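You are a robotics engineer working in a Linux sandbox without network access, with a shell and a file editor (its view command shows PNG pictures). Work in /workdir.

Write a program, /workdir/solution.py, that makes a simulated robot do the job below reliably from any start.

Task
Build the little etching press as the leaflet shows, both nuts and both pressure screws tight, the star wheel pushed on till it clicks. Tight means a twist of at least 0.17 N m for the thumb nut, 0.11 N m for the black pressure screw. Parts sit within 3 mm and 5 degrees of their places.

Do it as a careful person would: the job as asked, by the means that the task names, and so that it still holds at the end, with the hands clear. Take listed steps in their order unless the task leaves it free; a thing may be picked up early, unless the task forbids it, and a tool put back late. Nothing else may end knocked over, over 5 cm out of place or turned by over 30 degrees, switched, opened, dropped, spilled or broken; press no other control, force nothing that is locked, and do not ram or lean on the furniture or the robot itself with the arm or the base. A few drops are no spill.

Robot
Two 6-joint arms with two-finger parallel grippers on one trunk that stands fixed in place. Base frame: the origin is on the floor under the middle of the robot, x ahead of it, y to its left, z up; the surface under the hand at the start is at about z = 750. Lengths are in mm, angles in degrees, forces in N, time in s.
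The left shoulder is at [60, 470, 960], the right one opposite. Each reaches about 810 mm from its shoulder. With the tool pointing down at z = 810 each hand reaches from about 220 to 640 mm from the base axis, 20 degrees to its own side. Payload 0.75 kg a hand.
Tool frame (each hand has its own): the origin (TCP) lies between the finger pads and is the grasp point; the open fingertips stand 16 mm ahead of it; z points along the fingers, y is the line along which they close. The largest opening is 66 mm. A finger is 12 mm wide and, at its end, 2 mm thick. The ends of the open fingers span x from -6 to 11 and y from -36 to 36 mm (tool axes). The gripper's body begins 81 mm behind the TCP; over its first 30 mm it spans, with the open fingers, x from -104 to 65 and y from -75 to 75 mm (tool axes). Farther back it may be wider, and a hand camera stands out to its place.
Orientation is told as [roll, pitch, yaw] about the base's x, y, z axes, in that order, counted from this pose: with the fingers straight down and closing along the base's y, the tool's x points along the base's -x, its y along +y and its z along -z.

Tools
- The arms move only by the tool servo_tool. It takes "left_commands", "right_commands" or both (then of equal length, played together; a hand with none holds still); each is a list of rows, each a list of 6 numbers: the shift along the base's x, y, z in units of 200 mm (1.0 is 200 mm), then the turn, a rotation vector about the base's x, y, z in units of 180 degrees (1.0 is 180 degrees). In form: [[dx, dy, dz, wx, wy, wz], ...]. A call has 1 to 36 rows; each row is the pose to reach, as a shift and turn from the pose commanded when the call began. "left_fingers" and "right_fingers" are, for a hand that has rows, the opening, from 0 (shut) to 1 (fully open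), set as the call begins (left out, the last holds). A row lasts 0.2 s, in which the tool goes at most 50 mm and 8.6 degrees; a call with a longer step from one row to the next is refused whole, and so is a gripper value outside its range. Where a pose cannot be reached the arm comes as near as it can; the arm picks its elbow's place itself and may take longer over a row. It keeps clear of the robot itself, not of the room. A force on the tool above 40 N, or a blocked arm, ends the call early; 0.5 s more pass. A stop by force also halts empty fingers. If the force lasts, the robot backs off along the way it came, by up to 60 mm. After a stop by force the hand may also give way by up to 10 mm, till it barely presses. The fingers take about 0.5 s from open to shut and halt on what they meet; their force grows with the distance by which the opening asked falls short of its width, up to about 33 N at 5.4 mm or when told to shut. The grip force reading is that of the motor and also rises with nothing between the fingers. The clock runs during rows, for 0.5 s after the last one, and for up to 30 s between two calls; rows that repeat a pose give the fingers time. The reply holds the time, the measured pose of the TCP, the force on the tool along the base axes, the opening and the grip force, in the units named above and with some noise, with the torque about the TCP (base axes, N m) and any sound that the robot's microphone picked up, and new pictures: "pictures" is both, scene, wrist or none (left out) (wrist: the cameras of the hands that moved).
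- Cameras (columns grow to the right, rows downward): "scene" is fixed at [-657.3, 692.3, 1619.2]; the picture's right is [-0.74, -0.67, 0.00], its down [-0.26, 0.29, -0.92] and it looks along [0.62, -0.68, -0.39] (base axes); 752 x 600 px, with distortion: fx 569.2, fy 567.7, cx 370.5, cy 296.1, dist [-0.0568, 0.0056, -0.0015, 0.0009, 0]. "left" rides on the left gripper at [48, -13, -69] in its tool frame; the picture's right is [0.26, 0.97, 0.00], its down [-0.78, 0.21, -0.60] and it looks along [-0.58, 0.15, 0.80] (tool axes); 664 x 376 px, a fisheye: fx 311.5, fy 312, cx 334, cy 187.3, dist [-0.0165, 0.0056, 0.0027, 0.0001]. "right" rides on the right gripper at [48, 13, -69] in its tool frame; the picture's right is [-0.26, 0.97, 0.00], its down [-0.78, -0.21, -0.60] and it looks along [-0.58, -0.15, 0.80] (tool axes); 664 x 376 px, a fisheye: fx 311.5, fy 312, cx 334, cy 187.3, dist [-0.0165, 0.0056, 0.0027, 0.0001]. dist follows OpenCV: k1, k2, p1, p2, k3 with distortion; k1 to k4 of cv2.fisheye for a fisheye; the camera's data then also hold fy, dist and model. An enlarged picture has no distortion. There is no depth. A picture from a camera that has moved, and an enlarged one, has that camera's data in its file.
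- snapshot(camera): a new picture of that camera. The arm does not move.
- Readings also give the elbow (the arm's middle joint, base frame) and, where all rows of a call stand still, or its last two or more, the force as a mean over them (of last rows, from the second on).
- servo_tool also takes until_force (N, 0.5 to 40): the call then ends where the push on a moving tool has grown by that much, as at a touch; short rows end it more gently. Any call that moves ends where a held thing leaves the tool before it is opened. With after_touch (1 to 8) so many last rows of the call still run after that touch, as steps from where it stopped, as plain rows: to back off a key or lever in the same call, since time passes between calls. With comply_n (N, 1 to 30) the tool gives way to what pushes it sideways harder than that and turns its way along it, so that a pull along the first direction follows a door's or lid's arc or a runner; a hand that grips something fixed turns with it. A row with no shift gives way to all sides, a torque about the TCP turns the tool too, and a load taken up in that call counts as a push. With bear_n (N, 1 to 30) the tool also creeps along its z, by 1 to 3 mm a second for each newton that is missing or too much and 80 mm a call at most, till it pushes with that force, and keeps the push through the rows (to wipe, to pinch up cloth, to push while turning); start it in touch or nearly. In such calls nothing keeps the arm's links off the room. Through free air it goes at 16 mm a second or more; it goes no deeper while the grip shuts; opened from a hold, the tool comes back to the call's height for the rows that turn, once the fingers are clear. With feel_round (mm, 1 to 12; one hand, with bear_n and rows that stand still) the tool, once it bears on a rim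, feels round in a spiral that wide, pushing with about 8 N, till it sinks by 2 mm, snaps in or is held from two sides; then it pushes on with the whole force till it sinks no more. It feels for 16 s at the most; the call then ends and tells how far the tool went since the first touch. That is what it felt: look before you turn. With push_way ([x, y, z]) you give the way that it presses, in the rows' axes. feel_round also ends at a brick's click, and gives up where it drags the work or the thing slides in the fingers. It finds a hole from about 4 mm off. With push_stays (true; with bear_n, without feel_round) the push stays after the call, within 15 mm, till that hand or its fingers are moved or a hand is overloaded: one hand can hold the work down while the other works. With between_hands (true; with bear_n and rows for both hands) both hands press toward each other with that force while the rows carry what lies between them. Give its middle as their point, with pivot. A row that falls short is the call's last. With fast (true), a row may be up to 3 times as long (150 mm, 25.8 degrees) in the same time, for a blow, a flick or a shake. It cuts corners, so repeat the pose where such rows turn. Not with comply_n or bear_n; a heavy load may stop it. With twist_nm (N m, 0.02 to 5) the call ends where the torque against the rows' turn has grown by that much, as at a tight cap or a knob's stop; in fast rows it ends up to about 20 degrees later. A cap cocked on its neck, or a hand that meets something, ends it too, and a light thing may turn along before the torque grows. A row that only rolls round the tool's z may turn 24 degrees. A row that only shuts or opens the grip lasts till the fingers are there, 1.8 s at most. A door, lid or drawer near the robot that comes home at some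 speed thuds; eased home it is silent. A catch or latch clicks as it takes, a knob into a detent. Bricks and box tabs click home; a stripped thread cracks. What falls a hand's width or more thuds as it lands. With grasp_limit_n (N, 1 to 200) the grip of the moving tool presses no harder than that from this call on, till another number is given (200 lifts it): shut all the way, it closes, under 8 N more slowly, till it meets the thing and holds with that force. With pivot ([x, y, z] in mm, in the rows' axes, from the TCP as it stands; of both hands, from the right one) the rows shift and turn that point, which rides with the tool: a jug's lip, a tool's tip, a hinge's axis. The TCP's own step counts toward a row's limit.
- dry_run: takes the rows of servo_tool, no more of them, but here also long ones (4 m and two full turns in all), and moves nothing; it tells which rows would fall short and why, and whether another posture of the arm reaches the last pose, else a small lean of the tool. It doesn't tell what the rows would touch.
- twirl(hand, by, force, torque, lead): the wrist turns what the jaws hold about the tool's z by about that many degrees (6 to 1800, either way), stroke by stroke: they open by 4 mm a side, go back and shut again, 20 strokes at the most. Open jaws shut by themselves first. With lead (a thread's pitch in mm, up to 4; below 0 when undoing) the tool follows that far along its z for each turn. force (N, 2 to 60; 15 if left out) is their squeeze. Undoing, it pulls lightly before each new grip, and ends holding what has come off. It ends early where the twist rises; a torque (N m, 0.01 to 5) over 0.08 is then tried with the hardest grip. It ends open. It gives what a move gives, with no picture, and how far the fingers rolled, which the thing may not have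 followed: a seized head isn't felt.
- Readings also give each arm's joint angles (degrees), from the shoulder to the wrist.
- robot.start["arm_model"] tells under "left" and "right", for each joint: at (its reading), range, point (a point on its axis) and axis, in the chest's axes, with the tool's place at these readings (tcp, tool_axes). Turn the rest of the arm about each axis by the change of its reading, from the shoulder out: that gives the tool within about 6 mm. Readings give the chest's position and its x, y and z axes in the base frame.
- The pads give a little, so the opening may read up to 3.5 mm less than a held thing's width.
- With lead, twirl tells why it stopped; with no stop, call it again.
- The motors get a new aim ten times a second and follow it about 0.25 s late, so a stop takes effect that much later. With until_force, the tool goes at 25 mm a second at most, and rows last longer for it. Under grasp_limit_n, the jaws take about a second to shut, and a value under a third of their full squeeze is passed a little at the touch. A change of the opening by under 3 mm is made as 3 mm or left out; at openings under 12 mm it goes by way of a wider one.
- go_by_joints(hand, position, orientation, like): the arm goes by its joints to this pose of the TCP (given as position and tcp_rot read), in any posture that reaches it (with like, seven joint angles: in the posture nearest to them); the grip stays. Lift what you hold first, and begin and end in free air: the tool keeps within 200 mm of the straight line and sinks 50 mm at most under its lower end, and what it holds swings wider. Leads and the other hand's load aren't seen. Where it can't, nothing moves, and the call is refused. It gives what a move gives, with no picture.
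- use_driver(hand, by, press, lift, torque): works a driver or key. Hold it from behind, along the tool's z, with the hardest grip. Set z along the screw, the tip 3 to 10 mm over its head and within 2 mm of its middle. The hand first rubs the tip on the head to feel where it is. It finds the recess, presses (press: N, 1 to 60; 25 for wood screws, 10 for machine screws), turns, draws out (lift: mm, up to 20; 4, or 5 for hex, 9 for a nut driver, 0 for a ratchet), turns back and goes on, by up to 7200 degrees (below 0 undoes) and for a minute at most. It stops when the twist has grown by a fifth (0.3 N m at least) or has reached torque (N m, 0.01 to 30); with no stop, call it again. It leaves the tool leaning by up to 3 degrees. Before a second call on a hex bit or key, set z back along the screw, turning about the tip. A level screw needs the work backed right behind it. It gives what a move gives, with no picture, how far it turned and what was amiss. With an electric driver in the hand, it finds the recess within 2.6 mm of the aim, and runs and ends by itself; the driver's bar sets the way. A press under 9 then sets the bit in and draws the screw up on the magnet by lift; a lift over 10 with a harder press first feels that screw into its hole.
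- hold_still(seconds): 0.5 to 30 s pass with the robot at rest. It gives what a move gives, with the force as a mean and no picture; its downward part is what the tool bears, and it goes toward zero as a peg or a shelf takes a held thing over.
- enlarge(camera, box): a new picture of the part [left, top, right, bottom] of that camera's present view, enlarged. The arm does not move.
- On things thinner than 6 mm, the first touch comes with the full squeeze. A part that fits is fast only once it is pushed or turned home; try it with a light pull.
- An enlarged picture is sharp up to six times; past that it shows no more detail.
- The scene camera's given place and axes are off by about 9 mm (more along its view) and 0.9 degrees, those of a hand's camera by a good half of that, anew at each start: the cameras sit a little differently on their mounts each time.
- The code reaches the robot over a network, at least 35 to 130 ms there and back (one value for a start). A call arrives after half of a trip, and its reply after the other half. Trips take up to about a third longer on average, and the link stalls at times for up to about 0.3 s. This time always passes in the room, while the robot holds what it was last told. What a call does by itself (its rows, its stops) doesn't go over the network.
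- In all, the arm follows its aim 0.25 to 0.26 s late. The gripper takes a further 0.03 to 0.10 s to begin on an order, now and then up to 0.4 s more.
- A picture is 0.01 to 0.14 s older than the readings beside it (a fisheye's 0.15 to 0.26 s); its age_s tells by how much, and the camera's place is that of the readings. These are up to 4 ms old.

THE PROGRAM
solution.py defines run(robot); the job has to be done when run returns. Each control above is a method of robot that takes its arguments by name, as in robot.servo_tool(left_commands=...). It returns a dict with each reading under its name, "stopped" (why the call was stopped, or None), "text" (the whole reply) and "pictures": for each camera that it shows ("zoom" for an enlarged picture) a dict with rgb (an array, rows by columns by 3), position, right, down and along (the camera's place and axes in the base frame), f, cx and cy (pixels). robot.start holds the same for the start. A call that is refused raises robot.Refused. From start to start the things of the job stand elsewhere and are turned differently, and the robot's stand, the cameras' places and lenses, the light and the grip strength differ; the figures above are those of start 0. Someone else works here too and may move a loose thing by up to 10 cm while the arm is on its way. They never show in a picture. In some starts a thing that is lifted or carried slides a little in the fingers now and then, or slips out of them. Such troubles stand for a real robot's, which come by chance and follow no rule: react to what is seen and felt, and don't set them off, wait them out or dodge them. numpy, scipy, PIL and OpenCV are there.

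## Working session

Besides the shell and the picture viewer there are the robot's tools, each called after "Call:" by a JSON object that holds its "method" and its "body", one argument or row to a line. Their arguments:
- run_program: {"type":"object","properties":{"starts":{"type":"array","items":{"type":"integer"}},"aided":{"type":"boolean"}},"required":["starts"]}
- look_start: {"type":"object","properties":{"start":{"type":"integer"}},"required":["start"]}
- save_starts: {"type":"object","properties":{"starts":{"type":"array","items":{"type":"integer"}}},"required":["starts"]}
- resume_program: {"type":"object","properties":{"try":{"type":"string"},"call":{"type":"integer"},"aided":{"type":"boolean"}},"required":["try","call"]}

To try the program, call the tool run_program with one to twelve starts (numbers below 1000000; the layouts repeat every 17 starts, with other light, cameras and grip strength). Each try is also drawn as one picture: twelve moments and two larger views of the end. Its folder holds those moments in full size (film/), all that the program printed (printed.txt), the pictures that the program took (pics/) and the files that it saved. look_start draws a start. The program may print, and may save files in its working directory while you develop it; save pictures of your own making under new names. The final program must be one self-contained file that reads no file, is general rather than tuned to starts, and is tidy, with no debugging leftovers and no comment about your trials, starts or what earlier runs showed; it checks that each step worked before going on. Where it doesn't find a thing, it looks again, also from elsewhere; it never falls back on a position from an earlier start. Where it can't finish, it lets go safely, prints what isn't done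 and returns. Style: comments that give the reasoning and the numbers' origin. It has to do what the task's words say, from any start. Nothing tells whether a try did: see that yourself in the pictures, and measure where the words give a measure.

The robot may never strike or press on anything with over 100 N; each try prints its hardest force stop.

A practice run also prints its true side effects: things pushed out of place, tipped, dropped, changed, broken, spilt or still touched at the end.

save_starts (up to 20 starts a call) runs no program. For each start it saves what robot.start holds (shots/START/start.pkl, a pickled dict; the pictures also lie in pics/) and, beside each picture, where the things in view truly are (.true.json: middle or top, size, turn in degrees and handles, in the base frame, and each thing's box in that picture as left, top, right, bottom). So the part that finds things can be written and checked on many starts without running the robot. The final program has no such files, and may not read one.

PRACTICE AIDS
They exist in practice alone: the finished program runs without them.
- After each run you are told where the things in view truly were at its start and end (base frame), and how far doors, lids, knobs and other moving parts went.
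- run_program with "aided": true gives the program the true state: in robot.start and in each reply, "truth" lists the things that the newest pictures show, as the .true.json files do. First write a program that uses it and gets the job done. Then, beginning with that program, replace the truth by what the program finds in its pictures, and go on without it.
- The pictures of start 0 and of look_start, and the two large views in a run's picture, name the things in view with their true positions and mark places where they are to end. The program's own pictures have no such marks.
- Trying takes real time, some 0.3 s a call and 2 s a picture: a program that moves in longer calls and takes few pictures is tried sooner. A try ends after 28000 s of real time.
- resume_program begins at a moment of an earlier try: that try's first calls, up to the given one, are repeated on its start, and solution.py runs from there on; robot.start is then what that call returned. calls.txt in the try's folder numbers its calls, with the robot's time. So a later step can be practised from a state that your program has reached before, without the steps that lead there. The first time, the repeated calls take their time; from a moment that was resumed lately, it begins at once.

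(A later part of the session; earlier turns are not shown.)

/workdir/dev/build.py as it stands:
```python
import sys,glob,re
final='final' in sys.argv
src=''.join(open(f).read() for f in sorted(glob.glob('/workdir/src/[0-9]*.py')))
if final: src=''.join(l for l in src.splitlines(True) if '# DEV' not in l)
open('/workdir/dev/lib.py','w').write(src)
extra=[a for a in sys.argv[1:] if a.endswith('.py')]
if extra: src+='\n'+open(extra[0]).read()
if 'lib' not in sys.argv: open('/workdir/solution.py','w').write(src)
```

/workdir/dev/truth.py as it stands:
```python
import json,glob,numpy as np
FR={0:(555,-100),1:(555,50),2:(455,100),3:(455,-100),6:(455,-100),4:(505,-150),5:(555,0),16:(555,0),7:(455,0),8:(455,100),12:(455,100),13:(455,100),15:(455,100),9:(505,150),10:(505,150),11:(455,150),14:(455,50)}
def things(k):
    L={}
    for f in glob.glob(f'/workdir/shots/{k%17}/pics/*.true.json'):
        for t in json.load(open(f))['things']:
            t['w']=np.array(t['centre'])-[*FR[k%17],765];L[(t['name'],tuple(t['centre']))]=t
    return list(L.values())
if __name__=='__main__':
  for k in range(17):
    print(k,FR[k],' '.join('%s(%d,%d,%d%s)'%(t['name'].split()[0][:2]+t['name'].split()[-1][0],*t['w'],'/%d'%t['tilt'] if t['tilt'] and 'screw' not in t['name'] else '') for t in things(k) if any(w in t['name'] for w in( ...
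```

```bash
cd /workdir; cat src/70_plan.py; cat dev/n3.py
```

```text
# ---------------------------------------------------------------------------------------------
# Choosing arm and grip. Where no single grip serves both to take a part and to seat it, the part
# is put down on the way, turned over or nearer to the other arm, and taken anew.
# ---------------------------------------------------------------------------------------------
BACK = 30.      # the open hand comes and goes along its own axis from this far
SPARE = 10.     # and opens this much wider than the part
LEG = 5.        # the cost of one more putting down and taking up, in the units of strain()


class Places:
    """Poses at which a part may be taken or let go, with a cost for each. It comes and goes along
    `way`, and is free of everything `entry` mm out. For a seat, `home` is where it is to end, `within`
    so many mm and degrees; it may take a `push` (N) to get there."""

    def __init__(self, poses, entry=12., costs=0., way=Z, home=None, within=(2.6, 4), push=0):
        self.poses, self.way, self.home, self.within, self.push = np.reshape(poses, (-1, 4, 4)), way, home, within, push
        self.out = np.outer(np.broadcast_to(entry, len(self.poses)) + 14, way)
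        self.costs = np.broadcast_to(costs, len(self.poses))

    def on(self, T):
        """These seats, with the frame at T."""
        return Places(T @ self.poses, length(self.out) - 14, self.costs, T[:3, :3] @ self.way, T @ self.home,
                      self.within, self.push)


def rate(bench, arm, site, alike, places, grips, widths, graze=0, slack=0):
    """By place and grip (a tool pose in the part's axes): the cost, and the tool's pose. The weights are
    a matter of judgement: a cost of 1 is a lean of 60 degrees, or a joint near its end. As a last
    resort the hand may come `graze` mm lower than its margins allow."""
    tools = places.poses[:, None, None] @ alike @ grips[:, None]
    lean, tilt = angle(tools[..., :3, 2], -Z), abs(angle(tools[..., :3, 1], Z) - 90)
    cost = (lean / 60) ** 2 + (tilt / (25 if places.home is None else 45)) ** 2 + places.costs[:, None, None]
    cost += np.maximum(0, -tools[..., 2, 0]) ** 2       # a camera under the hand sees little of the place
    index = np.argwhere((lean < 88) & (tilt < 58))
    i, j, k = index.T
    T, sums = tools[i, j, k], cost[i, j, k]
    q = arm.joints(T)
    sums += strain(q)
    if places.push:     # the posture that gives way least can push hardest
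        sums += .35 * length((forward(q + arm.yielding(q, -places.push * places.way)) - forward(q))[:, :3, 3])
    for out, back in ((1, 0), (.5, 0), (0, BACK)):
        ok = np.isfinite(sums)
        other = arm.joints(pose(out * places.out[i[ok]]) @ T[ok] @ pose(-back * Z))
        sums[ok] += np.where(abs(other - q[ok]).max(-1) < 70, .3 * strain(other), np.inf)
    for width in np.unique(widths):
        for back, spare in ((0, SPARE), (0, 0), (8, SPARE), (18, SPARE), (BACK, SPARE)):
            ok = np.isfinite(sums) & (widths[j] == width)
            room = site.room(arm, T[ok] @ pose(-back * Z), min(width + spare, OPEN), least=-graze, slack=slack)
            sums[ok] += np.where(room > -graze, .3 * (room < 1.5) + 20 * (room <= 0), np.inf)
    for culprit, failed in bench.failures:
        if culprit is arm:      # the posture may have been at fault, or the spot
            far, turned = length(T[:, :3, 3] - failed[:3, 3]) / 40, length(T[:, :3, :3] - failed[:3, :3]).sum(-1)
            sums += 4 * np.exp(-(far + turned) ** 2) + np.exp(-far ** 2) * (places.home is None)
    cost[:] = np.inf
    cost[i, j, k] = sums
    i, j = np.indices(cost.shape[:2])
    return cost.min(2), tools[i, j, cost.argmin(2)]


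def free_poses(site, kind, middle, tight=False):
    """Poses in which the part could be put down on the board: for each way of lying some roomy spots,
    those near the middle between the arms first; or many more and tighter ones."""
    least, ample, count, apart = (6, 14, 30, 25) if tight else (9, 45, 9, 70)
    to_things = cv2.distanceTransform((site.heights <= BOARD_TOP).astype(np.uint8), cv2.DIST_L2, 3)
    to_edge = cv2.distanceTransform((site.heights > TABLE_TOP).astype(np.uint8), cv2.DIST_L2, 3)
    gaps = np.minimum(np.minimum(to_things, 3 * to_edge - 10), ample)
    spots, poses = np.array(grid(range(*BOARD[:2], 10), range(*BOARD[2:], 10), [BOARD_TOP])), []
    for T in kind.lying(30 if kind.shape.radius < 50 else 15, steady=True):
        outline = at(T, kind.shape.sketch(at(inv(T), 500 * Z))[0])[:, :2]
        P = spots[:, None, :2] + np.vstack([outline, outline[::2] / 2]) - site.CORNER
        room = gaps[tuple(P.astype(int).T)].min(0)
        merit = np.where(room > least, room - length(spots - middle) / 12, -np.inf)
        for _ in range(count):
            if np.isfinite(merit.max()):
                poses.append(pose(spots[merit.argmax()]) @ T)
                merit[length(spots - poses[-1][:3, 3]) < apart] = -np.inf
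    return poses


class Plan:
    """The cheapest way for a part to one of the seats, with at most two stops; without seats, to any stop."""

    def __init__(self, bench, part, seats, shelves=()):
        self.bench, self.part, self.site = bench, part, bench.site(part)
        self.seats, self.shelves, self.stops = seats, shelves, None
        if seats:
            self.finish = np.vstack([self.table(seat.on(bench.frame)) for seat in seats]).min(0)
            for arm, grip in part.letdowns:     # so that the next try differs, by 3 mm or 5 degrees
                apart = length(as_step(inv(part.kind.alike @ grip)[:, None] @ part.kind.grips) / [3, 3, 3, 5, 5, 5])
                self.finish[bench.arms.index(arm)] += LEG * np.exp(-apart.min(0) ** 2)
        else:
            self.add_stops()

    def table(self, places, graze=0):
        """The costs by place, arm and grip."""
        kind = self.part.kind
        return np.stack([rate(self.bench, arm, self.site, kind.alike, places, kind.grips, kind.widths, graze)[0]
                         for arm in self.bench.arms], 1) + kind.risks

    def add_stops(self):
        """Works out what the rest of the way costs from each stop, and by each arm and grip."""
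        kind = self.part.kind
        middle = sum(arm.told_foot[:3, 3] for arm in self.bench.arms) / 2 * [0, 1, 0] - 100 * X
        poses = free_poses(self.site, kind, middle, kind in self.bench.cramped)
        # A round part on its side may roll away: a roller far, a nut or screw in a small circle.
        rolls = [kind.round * (abs(T[2, 2]) < .5) * ((5 if kind.raised else 1.5) + 2 * near_edge(T[:3, 3], 50))
                 for T in poses]
        rolls += [0] * len(self.shelves)
        poses, rest = np.array([*poses, *self.shelves]), np.array(rolls)
        tables = np.vstack([self.table(Places(some)) for some in np.array_split(poses, len(poses) // 40 + 1)])
        if not self.seats:
            self.finish = (tables + rest[:, None, None]).min(0)
        self.onward = self.finish
        for _ in range(2 if self.seats else 0):
            rest = LEG + np.array(rolls) + (tables + self.onward).min((1, 2))
            self.onward = np.minimum(self.finish, (tables + rest[:, None, None]).min(0))
        self.stops = Places(poses, costs=np.minimum(rest, 99))      # a useless stop still frees the hand

    def taking(self):
        """The cost, the arm to take the part with, the tool's pose in the part's axes, the width there."""
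        kind, here = self.part.kind, Places(self.part.T, self.part.entry)
        graze = 3 * (kind in self.bench.tumbled | self.bench.cramped)
        first = self.table(here, graze)[0]
        costs = first + self.finish
        if self.seats and not costs.min() < first.min() + self.finish.min() + LEG:
            self.add_stops()
            costs = first + self.onward
        note('plan', kind.name, self.part.middle(), 'take', first.min(1), 'finish', self.finish.min(1), 'direct', (first + self.finish).min(1), 'best', costs.min(1))  # DEV
        i, j = np.unravel_index(costs.argmin(), costs.shape)
        arm = self.bench.arms[i]
        tool = rate(self.bench, arm, self.site, kind.alike, here, kind.grips[[j]], kind.widths[[j]], graze)[1][0, 0]
        return costs.min(), arm, inv(self.part.T) @ tool, kind.widths[j]

    def putting(self, arm):
        """Where to put the part, as it really sits in the hand: the places, which of them, the tool's pose.
        The pads centre the part, so where it is seen to one side, the fingers truly are there too."""
        part = self.part
        aside = pose(at(part.grip, part.kind.shape.middle) * Y)

        def best(places, slack=0):
            grips, widths = (inv(part.grip) @ aside)[None], np.r_[part.width]
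            costs, tools = rate(self.bench, arm, self.site, part.kind.alike, places, grips, widths, slack=slack)
            return costs.min(), places, costs.argmin(), tools[costs.argmin(), 0] @ inv(aside)

        self.site = self.bench.site(part)
        for slack in (0, 1):        # no grip comes out just as planned, so it may need a millimetre of the margins
            options = [best(seat.on(self.bench.frame), slack) for seat in self.seats]
            if any(np.isfinite(option[0]) for option in options):
                break
        if self.stops is None and all(option[0] >= self.finish.min() + 2 * LEG for option in options):
            self.add_stops()
        for fall in (0, 3, 7, 12) if self.stops else ():       # a part that has swung may have to fall the last bit
            if not fall or all(np.isinf(option[0]) for option in options):
                options.append(best(Places(pose(fall * Z) @ self.stops.poses, costs=self.stops.costs)))
        cost, places, i, tool = min(options, key=lambda option: option[0])
        note('put', [round(float(o[0]), 1) for o in options], places.home is not None, places.poses[i][:3, 3], 'lean', angle(tool[:3, 2], -Z))  # DEV
        if not np.isfinite(cost):
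            raise Trouble(f'there is no place for the {part.kind.name} as it is held')
        return places, i, tool
from n1 import *
import time,glob,copy
lib.note=lambda *a:None
which=int(sys.argv[1])
files={}
for f in sorted(glob.glob('/workdir/runs/0[5-6]*/s0.pkl')): files[int(f.split('start')[1].split('/')[0])%17]=f
from truth import FR
BASES=[(455,-100),(455,0),(455,150),(505,150),(505,-150),(555,0),(555,50),(555,-100),(555,100),(555,-50)]
rng=np.random.default_rng(which)
def jobs():
    for s in STEPS:
        if s[1] is install: yield s[0],s[2],s[3],(s[4] if len(s)>4 else ())
        elif s[1] is lay_bed: yield 'bed',BED,[seat(0, y, BED_HEIGHT, 84, cost=abs(y) / 24, within=(9, 4)) for y in (-58, -46, 46, 58)],()
        elif s[1] is lay_felt: yield 'felt',FELT,[seat(0, 0, BED_HEIGHT + 9.5, 75, slide=4, within=(9, 8))],()
        elif s[1] is fasten: yield s[0],s[2],[s[3]],()
        elif s[1] is fit_star: yield 'star',STAR,[seat(-49.3, 0, 70.2, 20, turn(Y, -90), way=-X, push=20)],()
for n in range(int(sys.argv[2])):
    L=int(rng.integers(17));B=BASES[rng.integers(len(BASES))]
    b=load(files[L]);d=pose((FR[L][0]-B[0],FR[L][1]-B[1],0))
    for a in b.arms: a.told_foot=d@a.told_foot
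    b.fixtures=[(s,d@T if s is PLATFORM else T) for s,T in b.fixtures]
    out=[]
    for name,kind,seats,shelves in jobs():
        res=[]
        for tight in (0,1):
            if tight: b.cramped.add(kind)
            t=time.time()
            plans=[Plan(b,p,seats,shelves) for p in b.of(kind)[:kind.count] if not p.seated]
            if not plans: break
            c,P=min(((p.taking()[0],p) for p in plans),key=lambda x:x[0])
            if np.isfinite(c): break
            first=min(p.table(Places(p.part.T,p.part.entry),3)[0].min() for p in plans)
        if not plans: continue
        if tight: out.append('%s:%s(%s%s %.0fs)'%(name,'ok' if np.isfinite(c) else 'FAIL','' if np.isfinite(first) else 'untakeable','' if np.isfinite(P.finish.min()) else 'unseatable',time.time()-t))
        b.cramped.clear()
        p=P.part;p.seated=True;p.untouched=False;p.T=b.frame@seats[0].home
        if kind is BED: p.T=pose((0,0,BED_HEIGHT))
        if kind is NUT: p.T=pose(-6.5*Z)@p.T
        if kind is SCREW: p.T=pose(-6.2*Z)@p.T
    print(L,FR[L],B,out,flush=True)
```

```bash
cd /workdir; cat src/80_handling.py
```

```text
# ---------------------------------------------------------------------------------------------
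# Taking and putting.
# ---------------------------------------------------------------------------------------------
def misfit(kind, T, goal):
    """How far the part at T is from the goal, in mm and degrees, whichever way round it lies."""
    turned = length(as_step(inv(goal @ kind.alike) @ T)[:, 3:]).min()
    if kind.round:
        turned = angle((goal @ kind.alike)[:, :3, 2], T[:3, 2]).min()
    return length(at(T, kind.shape.middle) - at(goal, kind.shape.middle)), turned


def locate(bench, arm, part, doubt):
    """Looks at a lying part from where the hand is, and corrects its pose. False if it is not there."""
    kind = part.kind
    picture = arm.look(kind.shape, part.T)
    blockers = bench.blockers(part, picture.camera[:3, 3])
    doubts, starts = doubt * np.array([1, 1, 1, 1, 1, 1.5]), [(part.T, span) for span in (1, doubt, 2 * doubt)]
    if part.level:      # little of it shows, and a fit that is free to rise catches on the wrong edges
        part.T, doubts = levelled(part.T, part.level), [3, 10, .3, .1, .1, 2]
        starts = [(part.T @ pose(shift), 2) for shift in grid([-5, -2.5, 0, 2.5, 5], range(-12, 13, 4), [0])]
    fits = [Fit(kind.shape, T, picture, doubts, span, blockers, part.T) for T, span in starts]
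    fits.append(polish(kind.shape, max(fits, key=lambda fit: fit.score), picture, doubts, blockers, part.T))
    if fits[-1].score < (.72 if kind in (SHORT, TALL) else .62) and doubt > 2 and not part.seated:
        again = bench.match(kind, part.middle(), picture, 15)
        fits += [again.fit] if again else []
    fit = max(fits, key=lambda fit: fit.score)
    if kind is NUT:
        fit = tipped(kind.shape, fit, picture, blockers)
    if kind in (BED, FELT) and not part.level and end_score(kind.shape, fit) < .3:
        fit = lengthwise(kind.shape, fit, picture, blockers)
    fits.append(fit)  # DEV
    note('  locate', kind.name, [round(float(f.score), 2) for f in fits[-5:]], fit.weakest, fit.count, 'moved', as_step(inv(part.T) @ fit.T), 'at', at(fit.T, kind.shape.middle), truth(arm, kind, fit.T))  # DEV
    keep(picture, kind.shape, fit.T, 'locate', blockers, part.T)  # DEV
    if fit.score < kind.sure - .08 or fit.count < 30:
        return False
    part.T, part.fit = fit.T, fit
    bench.correct_stand(part)
    return True


def unhidden(bench, part, eye):
    """The share of the part's edges that nothing hides from the eye."""
    P = at(part.T, part.kind.shape.sketch(at(inv(part.T), eye))[0])
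    hidden = [shape.hides(at(inv(T), P), at(inv(T), eye)) for shape, T in bench.blockers(part, eye)]
    return 1 - np.any([np.zeros(len(P)), *hidden], 0).mean()


def view(bench, arm, part, tried=()):
    """Takes the hand to where it sees much of the part, away from the places already tried."""
    site = bench.site()
    q = views(bench.use(arm), site, part.middle(), np.array([110, 190]) + part.kind.shape.radius, 25)[:80]
    costs = [3 * any(length(eye - other) < 70 for other in tried) - 15 * unhidden(bench, part, eye)
             for eye in arm.camera(q)[:, :3, 3]]
    return travel_to_best(arm, site, q, np.array(costs))


def find_again(bench, arm, part):
    """Locates a part from where the hand is, or else from two places that show more of it."""
    tried = []
    while not locate(bench, arm, part, 4 if tried else 2):
        tried.append(arm.camera()[:3, 3])
        if len(tried) > 2 or not view(bench, arm, part, tried):
            return False
    return True


def inspect(bench, arm):
    """Finds how the part sits in the hand. The pads centre it and square it; it may slide or swing between them."""
    part, shape = arm.held, arm.held.kind.shape
    if arm.width < part.width - 6:
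        raise Trouble(f'the {part.kind.name} has left the hand')
    picture = arm.look(shape, arm.tool() @ part.grip)
    tool = arm.tool(picture.q)
    part.T = tool @ part.grip
    blockers, doubt, fits = bench.blockers(part, picture.camera[:3, 3]), [3, 1, 3, 2.5, 7, 2.5], []
    for slips in ([(0, 0, 0)], grid([-4, 0, 4], [-4, 0, 4], [-24, -12, 0, 12, 24])):
        for x, z, swing in slips:
            T = tool @ pose((x, 0, z + 10)) @ turn(Y, swing) @ pose(-10 * Z) @ part.grip
            fits += [Fit(shape, T, picture, doubt, span, blockers, part.T, tool) for span in (.7, 2.5)]
        fit = max(fits, key=lambda fit: fit.score)
        fit = polish(shape, fit, picture, doubt, blockers, fit.T, tool)
        if part.kind is NUT:
            fit = tipped(shape, fit, picture, blockers)
        fits.append(fit)
        if fit.score > part.kind.sure + .08:
            break
    note('  inspect', part.kind.name, len(fits), fit.score, fit.count, 'slid', as_step(inv(tool) @ fit.T @ inv(part.grip)), 'w', arm.width, 'at', at(fit.T, shape.middle), truth(arm, part.kind, fit.T))  # DEV
    keep(picture, shape, fit.T, 'inspect', blockers, part.T)  # DEV
    if fit.score < .4:
        raise Trouble(f'the {part.kind.name} cannot be made out in the hand')
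    part.T, part.grip = fit.T, inv(tool) @ fit.T


def let_go(arm, width):
    """Opens a little and draws the hand back along its own axis, as far as the arm reaches."""
    arm.set_fingers(min(width + SPARE, OPEN))
    if arm.held:
        arm.held.grip = None
    arm.held, arm.load, arm.bias = None, 0., arm.bias * .5
    line = arm.tool() @ pose(-np.outer(np.arange(5, BACK + 1, 5), Z))
    q = arm.joints(line)
    line = line[np.cumprod(reachable(q, 4) & (abs(np.diff([arm.q, *q], axis=0)).max(1) < 30)) > 0]
    if len(line):
        arm.trace(line, rest=4, learn=0)


def shut_at(arm, T, width):
    """Brings the fingertips to within 2 mm of their place, if a few tries do, and shuts them on a thing."""
    for tries in range(8):
        arm.glide(T, 4, learn=.4 if tries < 2 else .2)
        miss = length(at(arm.tool(), FINGERTIP) - at(T, FINGERTIP))
        note('  at', as_step(inv(T) @ arm.tool()))  # DEV
        if miss < 2 + .3 * tries:
            break
    if miss > 4.5:
        let_go(arm, arm.opening - SPARE)
        raise Trouble('the fingers do not get to their place')
    arm.set_fingers(0)
    arm.opening = width
    note('  shut', arm.width, width, arm.reply[arm.name + '_grasp_force'], as_step(inv(T) @ arm.tool()))  # DEV
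    if not -5 < arm.width - width < 2.5:        # the pads give by up to 3.5 mm
        let_go(arm, max(width, arm.width))
        raise Trouble('the fingers have not shut squarely on the part')


def grasp(bench, arm, part, grip, width):
    """Comes to the part along the tool's axis, looking twice on the way, and shuts the fingers on it."""
    kind, site, planned = part.kind, bench.site(), part.T
    bench.use(arm).set_fingers(min(width + SPARE, OPEN), grasp_limit_n=kind.squeeze)

    def short_of(back):
        return part.T @ grip @ pose(-back * Z)

    for back in (2 * BACK, BACK):
        line = arm.joints(np.array([short_of(b) for b in (BACK, back)]))
        if reachable(line).all() and np.ptp(line, axis=0).max() < 70 and site.clears(arm, line, False).all() \
                and travel(arm, site, line[-1], [arm.joints(short_of(0))]):
            break
    else:
        raise Trouble(f'there is no way to the {kind.name}')
    for back, doubt in ((20, 4), (7, 1.5)):
        if not locate(bench, arm, part, doubt):
            if not find_again(bench, arm, part):
                bench.lose(part)
            raise Trouble(f'the {kind.name} is not where it was')
        if length(as_step(inv(planned @ grip) @ part.T @ grip)) > 14:
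            raise Trouble(f'the {kind.name} lies otherwise than was planned for')
        arm.glide(short_of(back), 8, rest=4)
        note('  near', back, as_step(inv(short_of(back)) @ arm.tool()))  # DEV
    shut_at(arm, short_of(0), width)
    slid = as_step(inv(arm.tool()) @ part.T @ grip) * [1, 0, 1, 0, 1, 0]      # the pads take out the rest
    part.grip, part.width, part.untouched, arm.held = step(slid) @ inv(grip), width, False, part


def take(bench, arm, part, grip, width):
    grasp(bench, arm, part, grip, width)
    arm.load, part.seated, part.level = part.kind.weight, False, None
    for rise in (min(part.entry + 14, 30), part.entry - 16):     # the first is too short to lift the frame with it
        if rise > 0:
            lifted = pose(rise * Z) @ arm.tool()
            arm.glide(lifted, rest=4)
            note('  lifted', rise, (lifted - arm.tool())[:3, 3])  # DEV
            if (lifted - arm.tool())[2, 3] > 17:
                arm.load = 0.
                arm.glide(arm.tool(), learn=0)
                let_go(arm, width)
                raise Trouble(f'the {part.kind.name} is stuck')
    inspect(bench, arm)


def line_up(bench, arm, plan):
    """Brings the held part before its place. Gives the places, the part's goal and its entry there."""
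    part = arm.held
    for _ in range(4):
        places, i, tool = plan.putting(arm)
        bench.trying = arm, tool
        goal = tool @ part.grip
        if not travel(arm, plan.site, arm.joints(pose(places.out[i]) @ tool)):
            raise Trouble(f'there is no way to bring the {part.kind.name}')
        inspect(bench, arm)
        if places.home is not None:
            before = bench.frame
            if not bench.track_frame(arm):
                continue
            places, goal = places.on(bench.frame @ inv(before)), bench.frame @ inv(before) @ goal
        if length(as_step(inv(tool) @ goal @ inv(part.grip))) < 4:
            return places, goal, length(places.out[i]) - 14
    raise Trouble(f'the {part.kind.name} keeps sliding in the fingers')


def gap(arm, goal, way):
    """How far the held part still has to go along the way."""
    middle = arm.held.kind.shape.middle
    return (at(arm.tool() @ arm.held.grip, middle) - at(goal, middle)) @ way


def feel_round(arm, goal, out, way):
    """With the part resting on a rim, aims it `out` mm from its goal and winds it round that line, by
    up to 2.5 mm and 1.2 degrees. The soft joints make the push a few newtons."""
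    phase = np.linspace(0, 1, 32)
    size, u = np.minimum(1, np.minimum(1.5 * phase, 8 * (1 - phase))), unit(np.cross(way, Y))
    shifts = 2.5 * size[:, None] * at(turn(way, 1080 * phase), u)
    places = pose(goal[:3, 3] + out * way + shifts) @ turn(way, 1.2 * size * np.sin(47 * phase)) @ pose(R=goal[:3, :3])
    arm.trace(places @ inv(arm.held.grip), learn=0)


def bring(arm, goal, out, way, learn=0., **options):
    """Moves the held part to `out` mm from its goal."""
    arm.glide(pose(out * way) @ goal @ inv(arm.held.grip), 5, learn=learn, **options)
    note('    in', out, at(arm.tool() @ arm.held.grip, arm.held.kind.shape.middle) - at(goal, arm.held.kind.shape.middle) - out * way, as_step(arm.tool() @ arm.held.grip @ inv(goal))[3:], np.array(arm.reply[arm.name + '_wrist_force']))  # DEV


def astray(arm, goal, way):
    """By how many mm and degrees the held part is off the line to its goal."""
    T, middle = arm.tool() @ arm.held.grip, arm.held.kind.shape.middle
    return length(np.cross(at(T, middle) - at(goal, middle), way)), length(as_step(inv(goal) @ T)[3:])


def come_near(arm, goal, entry, way):
    """The joints' play leaves each move a little off, so the part nears the mouth in short moves that
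    take out what the last one missed."""
    for n, out in enumerate((9, 6, 3.5, 3.5, 3.5, 3.5, 3.5)):
        bring(arm, goal, entry + out, way, .5 if n < 3 else .3)
        if n > 1 and np.less(astray(arm, goal, way), (1.3 + .15 * n, 1.2)).all():
            return
    if not np.less(astray(arm, goal, way), (3, 2)).all():
        raise Trouble(f'the {arm.held.kind.name} cannot be lined up')


def settle(arm, goal):
    """For a part that nothing guides: each move misses by a millimetre or two, so it moves till one does not."""
    for within in np.linspace(.7, 1.4, 14):
        miss = as_step(inv(goal) @ arm.tool() @ arm.held.grip)
        if length(miss[:2]) < within and abs(miss[5]) < within + .2:
            break
        bring(arm, goal, 0, Z, .25)


def insert(arm, goal, entry, way, leeway):
    """Moves the held part along the way, to within leeway of its goal."""
    come_near(arm, goal, entry, way)
    for out in [*np.arange(entry - 7, 4, -22), .3]:
        bring(arm, goal, out, way, .3 * (1 < out < entry - 20))
        for lead in (1, 3):
            if gap(arm, goal, way) > out + min(leeway, 2.5):
                bring(arm, goal, out - lead, way)
        for _ in range(2):
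            if gap(arm, goal, way) > out + leeway:
                feel_round(arm, goal, gap(arm, goal, way) - 6, way)
                note('    felt round', gap(arm, goal, way))  # DEV
                bring(arm, goal, out - 1, way)
        if gap(arm, goal, way) > out + leeway:
            raise Trouble(f'the {arm.held.kind.name} does not go in')


def sits(bench, part, home, within):
    """Whether the part is within so many mm and degrees of its home in the frame. Nothing can sit lower
    than its seat, so up to 2 mm of that count as the picture's error."""
    goal = bench.frame @ home
    low = np.clip((at(goal, part.kind.shape.middle) - part.middle())[2], 0, 2)
    note('  seated', *misfit(part.kind, pose(low * Z) @ part.T, goal))  # DEV
    return np.less(misfit(part.kind, pose(low * Z) @ part.T, goal), within).all()


def point_at(arm, site, T, a, b, low, width):
    """Brings the shut fingers over a spot within a and b mm of T's origin, in a pose in which fingers of
    that width have room from 30 mm over it down to `low`. Gives that pose at the spot, or None. Posts,
    screws and the other hand leave few such poses, so very many are drawn."""
    lows, highs = [-a, -b, -180, 0, -180], [a, b, 180, 64, 180]
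    x, y, spin, lean, roll = np.random.default_rng(0).uniform(lows, highs, (100000, 5)).T
    tools = T @ pose(np.c_[x, y, 0 * x]) @ turn(Z, spin) @ turn(Y, lean) @ turn(Z, roll) @ DOWN @ pose(-FINGERTIP)
    costs = (lean / 40) ** 2 + abs(tools[:, 2, 1]) + (y / (b + 1)) ** 4
    arm.set_fingers(0, grasp_limit_n=10)
    for up in (low, 30):
        costs += strain(arm.joints(pose(up * Z) @ tools))
        ok = np.isfinite(costs)
        costs[ok] += np.where(site.room(arm, pose(up * Z) @ tools[ok], width) > 0, 0, np.inf)
    note('point', np.isfinite(costs).sum(), costs.min(), lean[costs.argmin()], x[costs.argmin()], y[costs.argmin()])  # DEV
    ways = (tools[i] for i in np.argsort(costs)[:8] if np.isfinite(costs[i]))
    return next((tool for tool in ways if travel(arm, site, arm.joints(pose(30 * Z) @ tool))), None)


def tap_down(bench, arm, part, rest, fall):
    """A part that was to slide that far down its slot, to the pose `rest`, may have tipped and wedged. A
    push on its middle would wedge it harder, so the shut fingers tap on its high corner on the near side."""
    def hangs(height):
        part.T = pose(height * Z) @ rest
        return locate(bench, arm, part, 4) and part.fit.score > .6 and part.T[2, 3] > rest[2, 3] + 8

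    for _ in range(3):
        part.T = pose(.8 * fall * Z) @ rest
        view(bench, arm, part)
        if not any(map(hangs, np.arange(fall, 8, -8))):
            break
        corners = at(part.T, part.kind.shape.corners)
        top = corners[(corners @ (5 * Z - X) + abs(corners[:, 1])).argmax()]
        with suppress(Trouble):
            tool = point_at(arm, bench.site(part), pose(top), .5, .5, -7, 2)
            for up in () if tool is None else (10, 6, 4, -8, 30):
                arm.glide(pose(up * Z) @ tool, 4, learn=.4 * (up > 0))
                note('  tap', up, (arm.tool() - tool)[:3, 3], np.array(arm.reply[arm.name + '_wrist_force']))  # DEV
        arm.set_fingers(OPEN)
    part.T = rest


def put(bench, arm, places, goal, entry):
    """Puts the held part down there. True if that is its seat and it is seen to sit there."""
    part = arm.held
    leeway = 7 if places.home is None else min(4, entry - 2)
    try:
        for _ in range(3):      # let go on the 2 mm bevel of a slot's mouth, it would tip and wedge
            insert(arm, goal, entry, places.way, leeway)
            inspect(bench, arm)
            if gap(arm, goal, places.way) < entry - 2:
                break
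        if gap(arm, goal, places.way) > leeway + 1.5:
            raise Trouble(f'the {part.kind.name} has slid in the fingers instead of going in')
        if part.kind is FELT:
            settle(arm, goal)
    except Trouble:
        bring(arm, goal, entry + 14, places.way, rest=4)
        raise
    let_go(arm, part.width)
    part.T = goal
    if places.home is not None:
        alike, home = places.home @ part.kind.alike, inv(bench.frame) @ places.home
        part.T, part.seated = alike[length(as_step(inv(alike) @ goal)[:, 3:]).argmin()], True
        bench.track_frame(arm)
    rest, fall = part.T, goal[2, 3] - part.T[2, 3]
    part.entry, found = entry + fall, find_again(bench, arm, part)
    if fall > 10 and not (found and part.fit.score > .55):
        tap_down(bench, arm, part, rest, fall)
        found = find_again(bench, arm, part)
    if not found:
        part.seated = False
        bench.lose(part)
        raise Trouble(f'the {part.kind.name} is not where it was put')
    if part.seated and not sits(bench, part, home, places.within):     # a second look, from elsewhere
        part.seated = view(bench, arm, part, [arm.camera()[:3, 3]]) and bench.track_frame(arm) \
            and locate(bench, arm, part, 2) and sits(bench, part, home, places.within)
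    return part.seated


def recover(bench):
    """After trouble: notes what has left a hand."""
    for arm in [arm for arm in bench.arms if arm.held]:
        with suppress(Trouble):
            arm.call('hold_still', seconds=.5)
            if arm.width < arm.held.width - 6:
                arm.held.T = arm.tool() @ arm.held.grip
                bench.lose(arm.held)
                bench.tumbled.add(arm.held.kind)
                arm.held, arm.load = None, 0.
                arm.set_fingers(20)
    if bench.trying:
        bench.failures.append(bench.trying)
    bench.trying = None


def install(bench, kind, seats, shelves=(), finish=put, part=None, tries=20, rescue=Bench.lose):
    """Gets a part of that kind into one of the seats, by as many moves and tries as it takes. Once it
    has begun with a part it keeps to that one, which may be in the seat's way. Without seats, the given
    part is only put aside. Where no grip serves, `rescue` is called; by default it is looked for anew."""
    grip = None
    for n in range(tries):
        if not seats and part not in bench.parts:
            break
        try:
            arm = next((arm for arm in bench.arms if arm.held), None)
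            keep_to = part in bench.parts and not (seats and part.untouched)
            parts = [arm.held] if arm else [part] if keep_to else bench.loose(kind)
            plans = [Plan(bench, part, seats, shelves) for part in parts]
            plan, part = plans[0], parts[0]
            if not arm:
                (cost, arm, grip, width), plan = min(((p.taking(), p) for p in plans), key=lambda pair: pair[0][0])
                part = plan.part
                if not np.isfinite(cost):
                    bench.cramped.add(kind)
                    bench.weed(part)
                    rescue(bench, part)
                    raise Trouble(f'no grip gets the {kind.name} to its seat')
                bench.trying = arm, part.T @ grip
                note('take', arm.name, kind.name, 'lean', angle((part.T @ grip)[:3, 2], -Z), 't', arm.reply['t'])  # DEV
                take(bench, arm, part, grip, width)
            places, goal, entry = line_up(bench, arm, plan)
            if (put if places.home is None else finish)(bench, arm, places, goal, entry) or not seats:
                return part
            if places.home is None and grip is not None:
                part.letdowns.append((arm, grip))
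        except Trouble:
            recover(bench)
            if seats and part and part.untouched and n % 4 == 3:        # it may be a false sight
                bench.lose(part)
    raise Trouble(f'the {kind.name} is not in place')
```

```bash
cd /workdir/dev; python build.py lib; cat n1.py; grep -n "stands" devaid.py; time PYTHONPATH=.:$PYTHONPATH timeout 300 python n3.py 1 3
```

```text
import pickle,sys,numpy as np
sys.path.insert(0,'/workdir/dev')
import lib,devaid
from lib import *
np.set_printoptions(precision=1,suppress=True,linewidth=200)
class R:
    Refused=Exception
def load(f):
    r=R();r.start=pickle.load(open(f,'rb'))['start']
    return devaid.load(vars(lib),r,f)
if __name__=='__main__':
    b=load('/workdir/runs/042_start0/s0.pkl');arm=b.arms[1]
    part=[p for p in b.parts if p.kind is SHORT][1]
    arm.q=np.array([ 67.79,60.69,64.35,-60.9,30.1,81.19]);goal=np.array([ 23.53,67.11,30.09,41.89,69.13,-80.29])
    part.T=pose((-165.43,173.44,21.2))@turn(Z,30-90)@pose(-SHORT.shape.middle);part.grip=inv(arm.tool())@part.T;arm.held=part;arm.opening=18.8
    site=b.site(part)
    print([ (c,w[-1]) for c,w in ways_up(arm,site,arm.q)]);print([ (c,w[-1]) for c,w in ways_up(arm,site,goal)])
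    q=arm.q
    line = np.vstack([q, arm.joints(pose(np.outer(np.arange(10, 131, 10), Z)) @ arm.tool(q))]);print(line)
    print(site.leeway(arm,line,False,-np.inf),site.leeway(arm,line,True,-np.inf))
    u=ways_up(arm,site,arm.q);d=ways_up(arm,site,goal)
    for i,a in u[-3:]:
        for j,c in d[-3:]:
            print(i,j,site.leeway(arm,between(a[-1],c[-1],1.2),True,-np.inf).min())
33:    st=dict(n=r.n,stands2=[(next(k.name for k in G_KINDS() if k.stand is s),T) for s,T in b.stands],frame=b.frame,arms=[{k:v for k,v in vars(a).items() if k not in('robot','reply','lens','held')} for a in b.arms],
44:    b.fixtures+=[(next((k.stand for k in G['KINDS'] if k.name==s[0]),G['PLATFORM']),s[1]) for s in st.get('stands',[])+st.get('fixtures',[]) if isinstance(s,tuple)]
46:    b.stands=[(K[n].stand,T) for n,T in st['stands2']] if 'stands2' in st else [(p.kind.stand,p.T) for p in b.parts if p.kind.raised and p.untouched]
8 (455, 100) (555, 0) []
12 (455, 100) (555, -50) []
0 (555, -100) (455, 0) []
real	0m46.131s
user	0m45.398s
sys	0m0.414s
```

```bash
cd /workdir; cat src/00_doc.py src/90_job.py src/85_threads.py
```

```text
"""Builds the little etching press in the order of its leaflet.

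The arms are soft, and their readings are off by millimetres and degrees, while the parts fit to about
a millimetre. So the program trusts its hand cameras instead:

1. Each hand finds the press frame and looks at it from nine postures, which tells that arm's errors.
2. The hands look over the table, and find each part by fitting a model's edges to the pictures.
3. For each part a planner picks arm and grip, with stops on the board if no one grip serves. The part
   is looked at before it is taken, in the hand, and in its seat; what fails is tried again otherwise.
4. Nuts and screws are turned in strokes till the twist says that they are tight, and the star wheel is
   pushed till it is heard to click.

Lengths are in mm, angles in degrees, forces in N.
"""


# ---------------------------------------------------------------------------------------------
# The job, in the leaflet's order. Heights follow from the models: the slots' floor is at 12 and
# their mouth at 105, the V of a block holds a bearing 16 over its foot, and so on upward.
# ---------------------------------------------------------------------------------------------
def seat(x, y, z, entry, R=SAME, slide=0, cost=0, **details):
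    """Where the hand cannot follow a part to the bottom of its slot, the part may slide the last
    `slide` mm by itself; the less the better. In the slot's very mouth it may also be a little askew,
    which lends the arm a centimetre of reach."""
    home = pose((x, y, z)) @ R
    choices = [(h, 0, 0) for h in np.linspace(slide, 0, int(slide / 2) + 1)]
    if slide > max(entry - 10, 10):
        choices += grid(np.arange(slide, slide - 7, -2), [-3, 0, 3], [-1.2, 0, 1.2])
    h, roll, yaw = np.array(choices, float).T
    poses = pose(np.outer(h, Z) + (x, y, z)) @ turn(X, roll) @ turn(Z, yaw) @ R
    return Places(poses, entry - h, cost + h / 8 + abs(roll) / 4 + abs(yaw), home=home, **details)


BED_HEIGHT = 42.4


def built_in(bench, kind):
    return next(p for p in bench.parts if p.kind is kind and p.seated)


def gauge(bench, part):
    """How far the bed or felt is off the frame's middle: x, y and yaw. One of its ends has to show, and
    the frame is sighted from the same place, so that the arm's own errors drop out. A fit to under 200
    edge points may have caught on the wrong edge; of such sights the median of three is taken."""
    arm, tried, sights = min(bench.arms, key=lambda arm: length(arm.tool()[:3, 3] - part.middle())), [], []
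    for _ in range(7):
        if length(arm.camera()[:3, 3] - part.middle()) < 300 and bench.track_frame(arm, insist=True):
            before = part.T
            if locate(bench, arm, part, 2) and end_score(part.kind.shape, part.fit) > .5:
                x, y, *_, yaw = as_step(inv(bench.frame) @ part.T)
                sights += [(x, y, (yaw + 90) % 180 - 90)] * (5 if part.fit.count > 200 else 1)
                note('  sight', part.kind.name, *sights[-1], part.fit.count)  # DEV
            if len(sights) > 2:
                x, y, yaw = off = np.median(sights, 0)
                part.T = bench.frame @ pose((x, y, part.level)) @ turn(Z, yaw)
                note('  gauge', part.kind.name, *off)  # DEV
                return off
            part.T = before
        tried.append(arm.camera()[:3, 3])
        view(bench, arm, part, tried)
    raise Trouble(f'the {part.kind.name} cannot be made out')


def shift(bench, part, by):
    """Takes the bed or felt near one end, where the posts leave room for the fingers, and moves it by x, y
    and yaw. The bed rolls; the felt is lifted a little, as it would drag the bed along."""
    kind, width = part.kind, part.kind.widths[0]
    goal = bench.frame @ pose((*by[:2], 2.5 * (kind is FELT))) @ inv(bench.frame) @ part.T @ turn(Z, by[2])
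    ends = (43, 48) if kind is FELT else (60, 70, 80)
    grips = pinches(grid([0], np.outer(ends, [-1, 1]).ravel(), [4.5]), X, FROM_ABOVE, 1.5)
    if kind is FELT:        # the fingers' lowest corner stays 2 mm over the bed, which is wider
        grips = pose(np.outer(2 - at(grips, TIP_SKIN)[..., 2].min(1), Z)) @ grips
    site, places = bench.site(part), Places([part.T, goal], entry=0)
    costs = np.array([rate(bench, arm, site, SAME[None], places, grips, np.full(len(grips), width))[0].sum(0)
                      for arm in bench.arms]) + at(grips, FINGERTIP)[:, 2]      # the deeper the grip, the surer
    if not np.isfinite(costs.min()):
        raise Trouble(f'no hand has room to shift the {kind.name}')
    i, j = np.unravel_index(costs.argmin(), costs.shape)
    arm, before = bench.arms[i], part.T
    bench.trying = arm, part.T @ grips[j]
    grasp(bench, arm, part, grips[j], width)
    try:
        if kind is FELT:
            bring(arm, arm.tool() @ part.grip, 4, Z, .3)
        for _ in range(2 * (length((goal - part.T)[:3, 3]) > 8)):
            here = arm.tool() @ part.grip
            bring(arm, here @ step(.7 * as_step(inv(here) @ goal)), 0, Z, .3)
        settle(arm, goal)
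    finally:
        part.T = levelled(arm.tool() @ part.grip, part.level)
        for felt in [p for p in bench.of(FELT) if p.seated and kind is BED]:
            felt.T = part.T @ inv(before) @ felt.T
        let_go(arm, width)
    bench.trying = None


def centre(bench, kinds, mm, degrees, under=None):
    """The bed rolls freely and has 4 mm of room to each side, and nothing guides the felt. This looks
    whether they are that near to the middle of the frame, or of the part under them; if not, it shifts
    the first kind, on which the second rides. Gives how far off they are at last, in mm and degrees."""
    parts, worst = [built_in(bench, kind) for kind in kinds], (np.inf, np.inf)
    for tries in range(6):
        try:
            middle = gauge(bench, built_in(bench, under)) if under else 0
            offs = np.array([gauge(bench, part) for part in parts]) - middle
            worst, mean = (length(offs[:, :2]).max(), abs(offs[:, 2]).max()), offs.mean(0)
            if np.less(worst, (mm + .1 * tries, degrees)).all() or length(mean) < .9 or tries == 5:
                break
            shift(bench, parts[0], -mean)
        except Trouble:
            recover(bench)
    note('  centred', [k.name for k in kinds], tries, *worst)  # DEV
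    return worst


def lay_bed(bench):
    """There is no room for fingers at the middle of a centred bed, so it is put down off centre, though
    as little as may be: past a guide roller it tips. If it cannot be centred, it is sought and laid anew."""
    seats = [seat(0, y, BED_HEIGHT, 84, cost=abs(y) / 24, within=(9, 4)) for y in (-58, -46, 46, 58)]
    for _ in range(4):
        bed = install(bench, BED, seats)
        bed.level = BED_HEIGHT
        if centre(bench, [BED], 1.3, 1.5)[0] < 5:
            return
        bed.seated = False
        bench.lose(bed)
        bench.tumbled.add(BED)
        bench.loose(BED)[0].entry = 84      # one end is still between the posts
    raise Trouble('the bed cannot be rolled to the middle')


def lay_felt(bench):
    """Laying the felt may nudge the bed, so the felt is put right on the bed, and then both in the frame."""
    install(bench, FELT, [seat(0, 0, BED_HEIGHT + 9.5, 75, slide=4, within=(9, 8))]).level = BED_HEIGHT + 8
    centre(bench, [FELT], 1.3, 2, under=BED)
    if centre(bench, [BED, FELT], 1.5, 2.5)[0] > 5:
        raise Trouble('the felt cannot be brought to the middle')


def fit_star(bench):
    shaft = seat(-49.3, 0, 70.2, 20, turn(Y, -90), way=-X, push=20)
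    star = install(bench, STAR, [shaft], finish=push_on, rescue=turn_over)
    for bolder in (1, 2, 3, 1, 2):
        if not star.clicked:
            recover(bench)
            with suppress(Trouble):
                push_again(bench, star, shaft.on(bench.frame), bolder)
    if not star.clicked:
        raise Trouble('the star wheel is on its shaft, but has not been heard to click')


def realign(bench, mm):
    """Turning nuts and screws shakes the frame and the star wheel drives the bed, so bed and felt may
    creep, together or apart. Gives how far off they are at last, from each other or in the frame."""
    return np.maximum(centre(bench, [FELT], 2.4, 3.5, under=BED), centre(bench, [BED, FELT], mm, 3))


def check_bed(bench):
    """The task allows 3 mm, and a sight may be off by one."""
    if not np.less(realign(bench, 1.6), (3, 5)).all():
        raise Trouble('the bed or the felt is off the middle')


def secure_screw(bench):
    """A screw that lies with its head on the very edge of the board rolls off at the least jolt, and the
    table ends 35 mm farther on. So it is moved to a safe place before anything else is touched."""
    def head(screw):
        return at(screw.T, 42 * Z)

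    def teeters(screw):
        return head(screw)[2] > BOARD_TOP + 9 and near_edge(head(screw), 13)

    for screw in sorted(filter(teeters, bench.of(SCREW)), key=lambda screw: head(screw)[0])[:1]:
        with suppress(Trouble):     # its own step looks for it again
            install(bench, SCREW, [], bushes(bench), part=screw, tries=4)


# Of each pair the far one comes first, as the near one would be in the hand's way. A roller would run
# off the board, so the first guide may change hands in the second one's notches. Nuts and screws are
# given with the height at which they come to bear, and the twist that the task asks for.
STEPS = [('securing the screws', secure_screw),
         ('far short block', install, SHORT, [seat(CHEEK, 0, 12, 93, slide=89)]),
         ('near short block', install, SHORT, [seat(-CHEEK, 0, 12, 93, slide=89)]),
         ('lower roller', install, LOWER, [seat(0, 0, 28, 87, ON_SIDE, 40)]),
         ('right guide roller', install, GUIDE, [seat(0, -NOTCH, 35, 13, ON_SIDE, 2)],
          [pose((0, NOTCH, 35)) @ ON_SIDE]),
         ('left guide roller', install, GUIDE, [seat(0, NOTCH, 35, 13, ON_SIDE, 2)]),
         ('bed', lay_bed),
         ('felt', lay_felt),
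         ('long-shafted roller', install, UPPER, [seat(0, 0, 70.4, 44.6, ON_SIDE, 10)]),
         ('far tall block', install, TALL, [seat(CHEEK, 0, 74.7, 30.6, slide=22)]),
         ('near tall block', install, TALL, [seat(-CHEEK, 0, 74.7, 30.6, slide=22)]),
         ('crosshead', install, CROSSHEAD, [seat(0, 0, 105, 21, slide=2)]),
         ('far thumb nut', fasten, NUT, seat(CHEEK, -STUD, 119.5, 6.5), 113, .17),
         ('near thumb nut', fasten, NUT, seat(-CHEEK, STUD, 119.5, 6.5), 113, .17),
         ('look at bed and felt', realign, 2),
         ('far pressure screw', fasten, SCREW, seat(CHEEK, 0, 108, 5, within=(6, 12)), 101.8, .11),
         ('near pressure screw', fasten, SCREW, seat(-CHEEK, 0, 108, 5, within=(6, 12)), 101.8, .11),
         ('star wheel', fit_star),
         ('last look at bed and felt', check_bed)]


def clear_off(bench):
    """Leaves the hands empty and away from the press."""
    for arm in bench.arms:
        for _ in range(3):
            try:
                if arm.held:
                    install(bench, arm.held.kind, [], part=arm.held, tries=3)
                park(arm, bench.site())
                break
            except Trouble:
                recover(bench)
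        if arm.held:
            print(f'The {arm.name} hand keeps the {arm.held.kind.name}, as it finds no safe place for it.')


def run(robot):
    bench, steps = Bench(robot), list(STEPS)
    import sys; sys.path.insert(0, '/workdir/dev'); import devaid; bench = Bench(devaid.Proxy(robot))  # DEV
    try:
        bench.get_bearings()
        bench.survey()
        note('SAVED', 0, devaid.save(bench, 's0'), [(p.kind.name, p.middle().astype(int).tolist(), round(float(p.fit.score), 2)) for p in bench.parts])  # DEV
        while steps:
            _, action, *details = steps[0]
            action(bench, *details)
            steps.pop(0)
            note('SAVED', _, len(STEPS) - len(steps), devaid.save(bench, 's%d' % (len(STEPS) - len(steps))), 't', bench.arms[0].reply['t'], bench.arms[1].reply['t'], 'MB', devaid.memory())  # DEV
        print('The press is built.')
    except (Trouble, Hopeless) as trouble:
        print(f'Stopped, as {trouble}. Not done:', ', '.join(step[0] for step in steps))
    clear_off(bench)


# ---------------------------------------------------------------------------------------------
# Nuts and screws. The arms seldom reach far enough to stand upright over them, so the hand leans
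# and swings round the thread's axis, in strokes as long as its joints allow.
# ---------------------------------------------------------------------------------------------
def longest_stroke(bench, part, shuffle):
    """The arm, and the tool poses of its clockwise stroke in the part's axes, 4 degrees apart. After a
    failure, `shuffle` lets another of the good ones win."""
    site, width, options = bench.site(part), part.kind.widths[0], []
    for arm in bench.arms:
        for grip in pinches([part.kind.rim * Z], Y, np.arange(0, 68, 7.5), 6):
            stroke = turn(Z, -np.arange(0, 720, 4)) @ grip
            tools = part.T @ stroke
            q = arm.joints(tools)
            ok = (strain(q) < 1) & np.r_[True, abs(np.diff(q, axis=0)).max(1) < 12]
            backed = arm.joints(tools @ pose(-BACK * Z))
            ok &= (strain(backed) < 1.5) & (abs(backed - q).max(1) < 50)
            for back, spare in ((0, 0), (0, 14), (BACK, 14)):
                ok[ok] = site.room(arm, tools[ok] @ pose(-back * Z), width + spare) > 0
            ends = np.flatnonzero(~np.r_[False, ok, False])
            k = np.diff(ends).argmax()
            # A camera under the hand sees little of the press; one straight overhead cannot tell the height.
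            slant = angle(at(grip, arm.mount()[:3, 3]) - part.kind.rim * Z, Z)
            sight = (1 + .3 * min(grip[2, 0], 0)) * min(1, .6 + slant / 90)
            merit = (np.diff(ends)[k] * sight - angle(grip[:3, 2], -Z) / 15) * (1 + .3 * np.sin(shuffle * len(options)))
            if np.diff(ends)[k] > 6:
                options.append((merit, arm, stroke[ends[k]:ends[k + 1] - 1]))
    note('strokes', [4 * len(o[2]) for o in options])  # DEV
    if not options:
        raise Trouble(f'no hand has room to turn the {part.kind.name}')
    return max(options, key=lambda option: option[0])[1:]


def twist(arm, tools, limit):
    """Turns through these poses, a row each. True if the twist rose by limit N m on the way."""
    try:
        arm.trace(tools, rest=0, learn=0, twist_nm=limit)
        return False
    except Trouble as trouble:
        if 'torque' not in str(trouble):
            raise
        return True


def upright(part):
    """Stands the part's estimate straight. Its head is seen best; but as long as the thread has not
    taken, it may lean, and then only its foot is on the axis."""
    point = part.kind.rim * Z * (angle(part.T[:3, 2], Z) < 4)
    part.T = pose(at(part.T, point) - point)
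    return part.T


def swing_back(arm, part, stroke):
    """Opens the fingers and takes them back to the beginning of the stroke."""
    arm.set_fingers(part.kind.widths[0] + 14)
    tools = part.T @ stroke
    i = length(tools[:, :3, :3] - arm.tool()[:3, :3]).sum(1).argmin()
    arm.trace(tools[[*range(i - 1, 0, -2), 0]], rest=4)


def screw_down(bench, arm, stroke, part, depth, tight):
    """Runs the part down to about that height, in quick strokes that stop when the twist rises. From
    there the twist grows by about 0.016 N m a degree, so two slow strokes of 22 degrees tighten it to
    0.3 N m, about where the pads slip; a third has to feel a fifth more than `tight`. Returns with the
    fingers open round it."""
    width, limits = part.kind.widths[0], []
    grasp(bench, arm, part, stroke[0], width)
    arm.held = part.grip = None
    turned, mark = 0, part.T[2, 3]
    for n in range(150):
        pressed, limit = pose(-2 * Z) @ upright(part), limits.pop(0) if limits else None
        a0 = arm.tool()  # DEV
        if limit:
            stopped = twist(arm, pressed @ turn(Z, -np.arange(1, 23)) @ stroke[0], limit)
        else:
            stopped = twist(arm, pressed @ stroke[2::2], .12)
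        note('STR', n, limit, stopped, 'went', int(length(as_step(inv(a0) @ arm.tool())[3:])), 'z', part.T[2, 3], 'off', at(arm.tool(), FINGERTIP - 6 * Z) - at(part.T, part.kind.rim * Z), 'Tz', arm.reply[arm.name + '_wrist_torque'][2], arm.width)  # DEV
        swing_back(arm, part, stroke)
        seen = locate(bench, arm, part, 2)
        if seen and n % 6 == 5:     # the strokes make the frame creep
            seen = bench.track_frame(arm) and locate(bench, arm, part, 2)
        if not seen:
            raise Trouble(f'the {part.kind.name} cannot be made out')
        height, turned = upright(part)[2, 3], turned + 4 * len(stroke)
        if stopped and height < depth + 2:
            if limit and not limits:
                return
            limits = limits if limit else [.3, .3, 1.2 * tight]
        if height < mark - .8:
            turned, mark = 0, height
        if turned > 1000 + 30 * len(stroke) and not limits:     # near three turns, and no progress
            raise Trouble(f'the {part.kind.name} does not go down its thread')
        shut_at(arm, part.T @ stroke[0], width)
    raise Trouble(f'the {part.kind.name} does not get tight')


def take_stock(bench, arm, part):
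    """After trouble on a thread: frees the hand, and looks where the frame and the part are now."""
    if length(at(arm.tool(), FINGERTIP) - part.middle()) < 40:
        let_go(arm, part.kind.widths[0] + 4)
    bench.track_frame(arm, insist=True)
    if not find_again(bench, arm, part):
        part.seated = False
        bench.lose(part)


def bushes(bench):
    """Where a screw can be stood up: in the wooden bushes that are empty."""
    return [p.T @ pose(5.1 * Z) for p in bench.of(BUSH) if not any(s.covers(p.middle())[0] for s in bench.of(SCREW))]


def fasten(bench, kind, start, depth, tight):
    """Sets a nut or screw on its thread at `start` and screws it down."""
    shelves = bushes(bench) if kind is SCREW else []
    part, arm = install(bench, kind, [start], shelves), None
    for tries in range(12):
        with suppress(Trouble):
            if arm and part.seated:
                take_stock(bench, arm, part)
                if tries % 2 == 0 and part.T[2, 3] > start.home[2, 3] - .5:     # the thread has not taken: set it anew
                    part.seated = False
            if not part.seated:
                part = install(bench, kind, [start], shelves, part=part)
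            upright(part)
            arm, stroke = longest_stroke(bench, part, tries)
            note('STROKE', arm.name, 4 * len(stroke), 'lean', angle(stroke[0][:3, 2], -Z), 't', arm.reply['t'])  # DEV
            screw_down(bench, arm, stroke, part, depth, tight)
            let_go(arm, kind.widths[0])
            bench.track_frame(arm)
            return
    raise Trouble(f'the {kind.name} is not tight')
```

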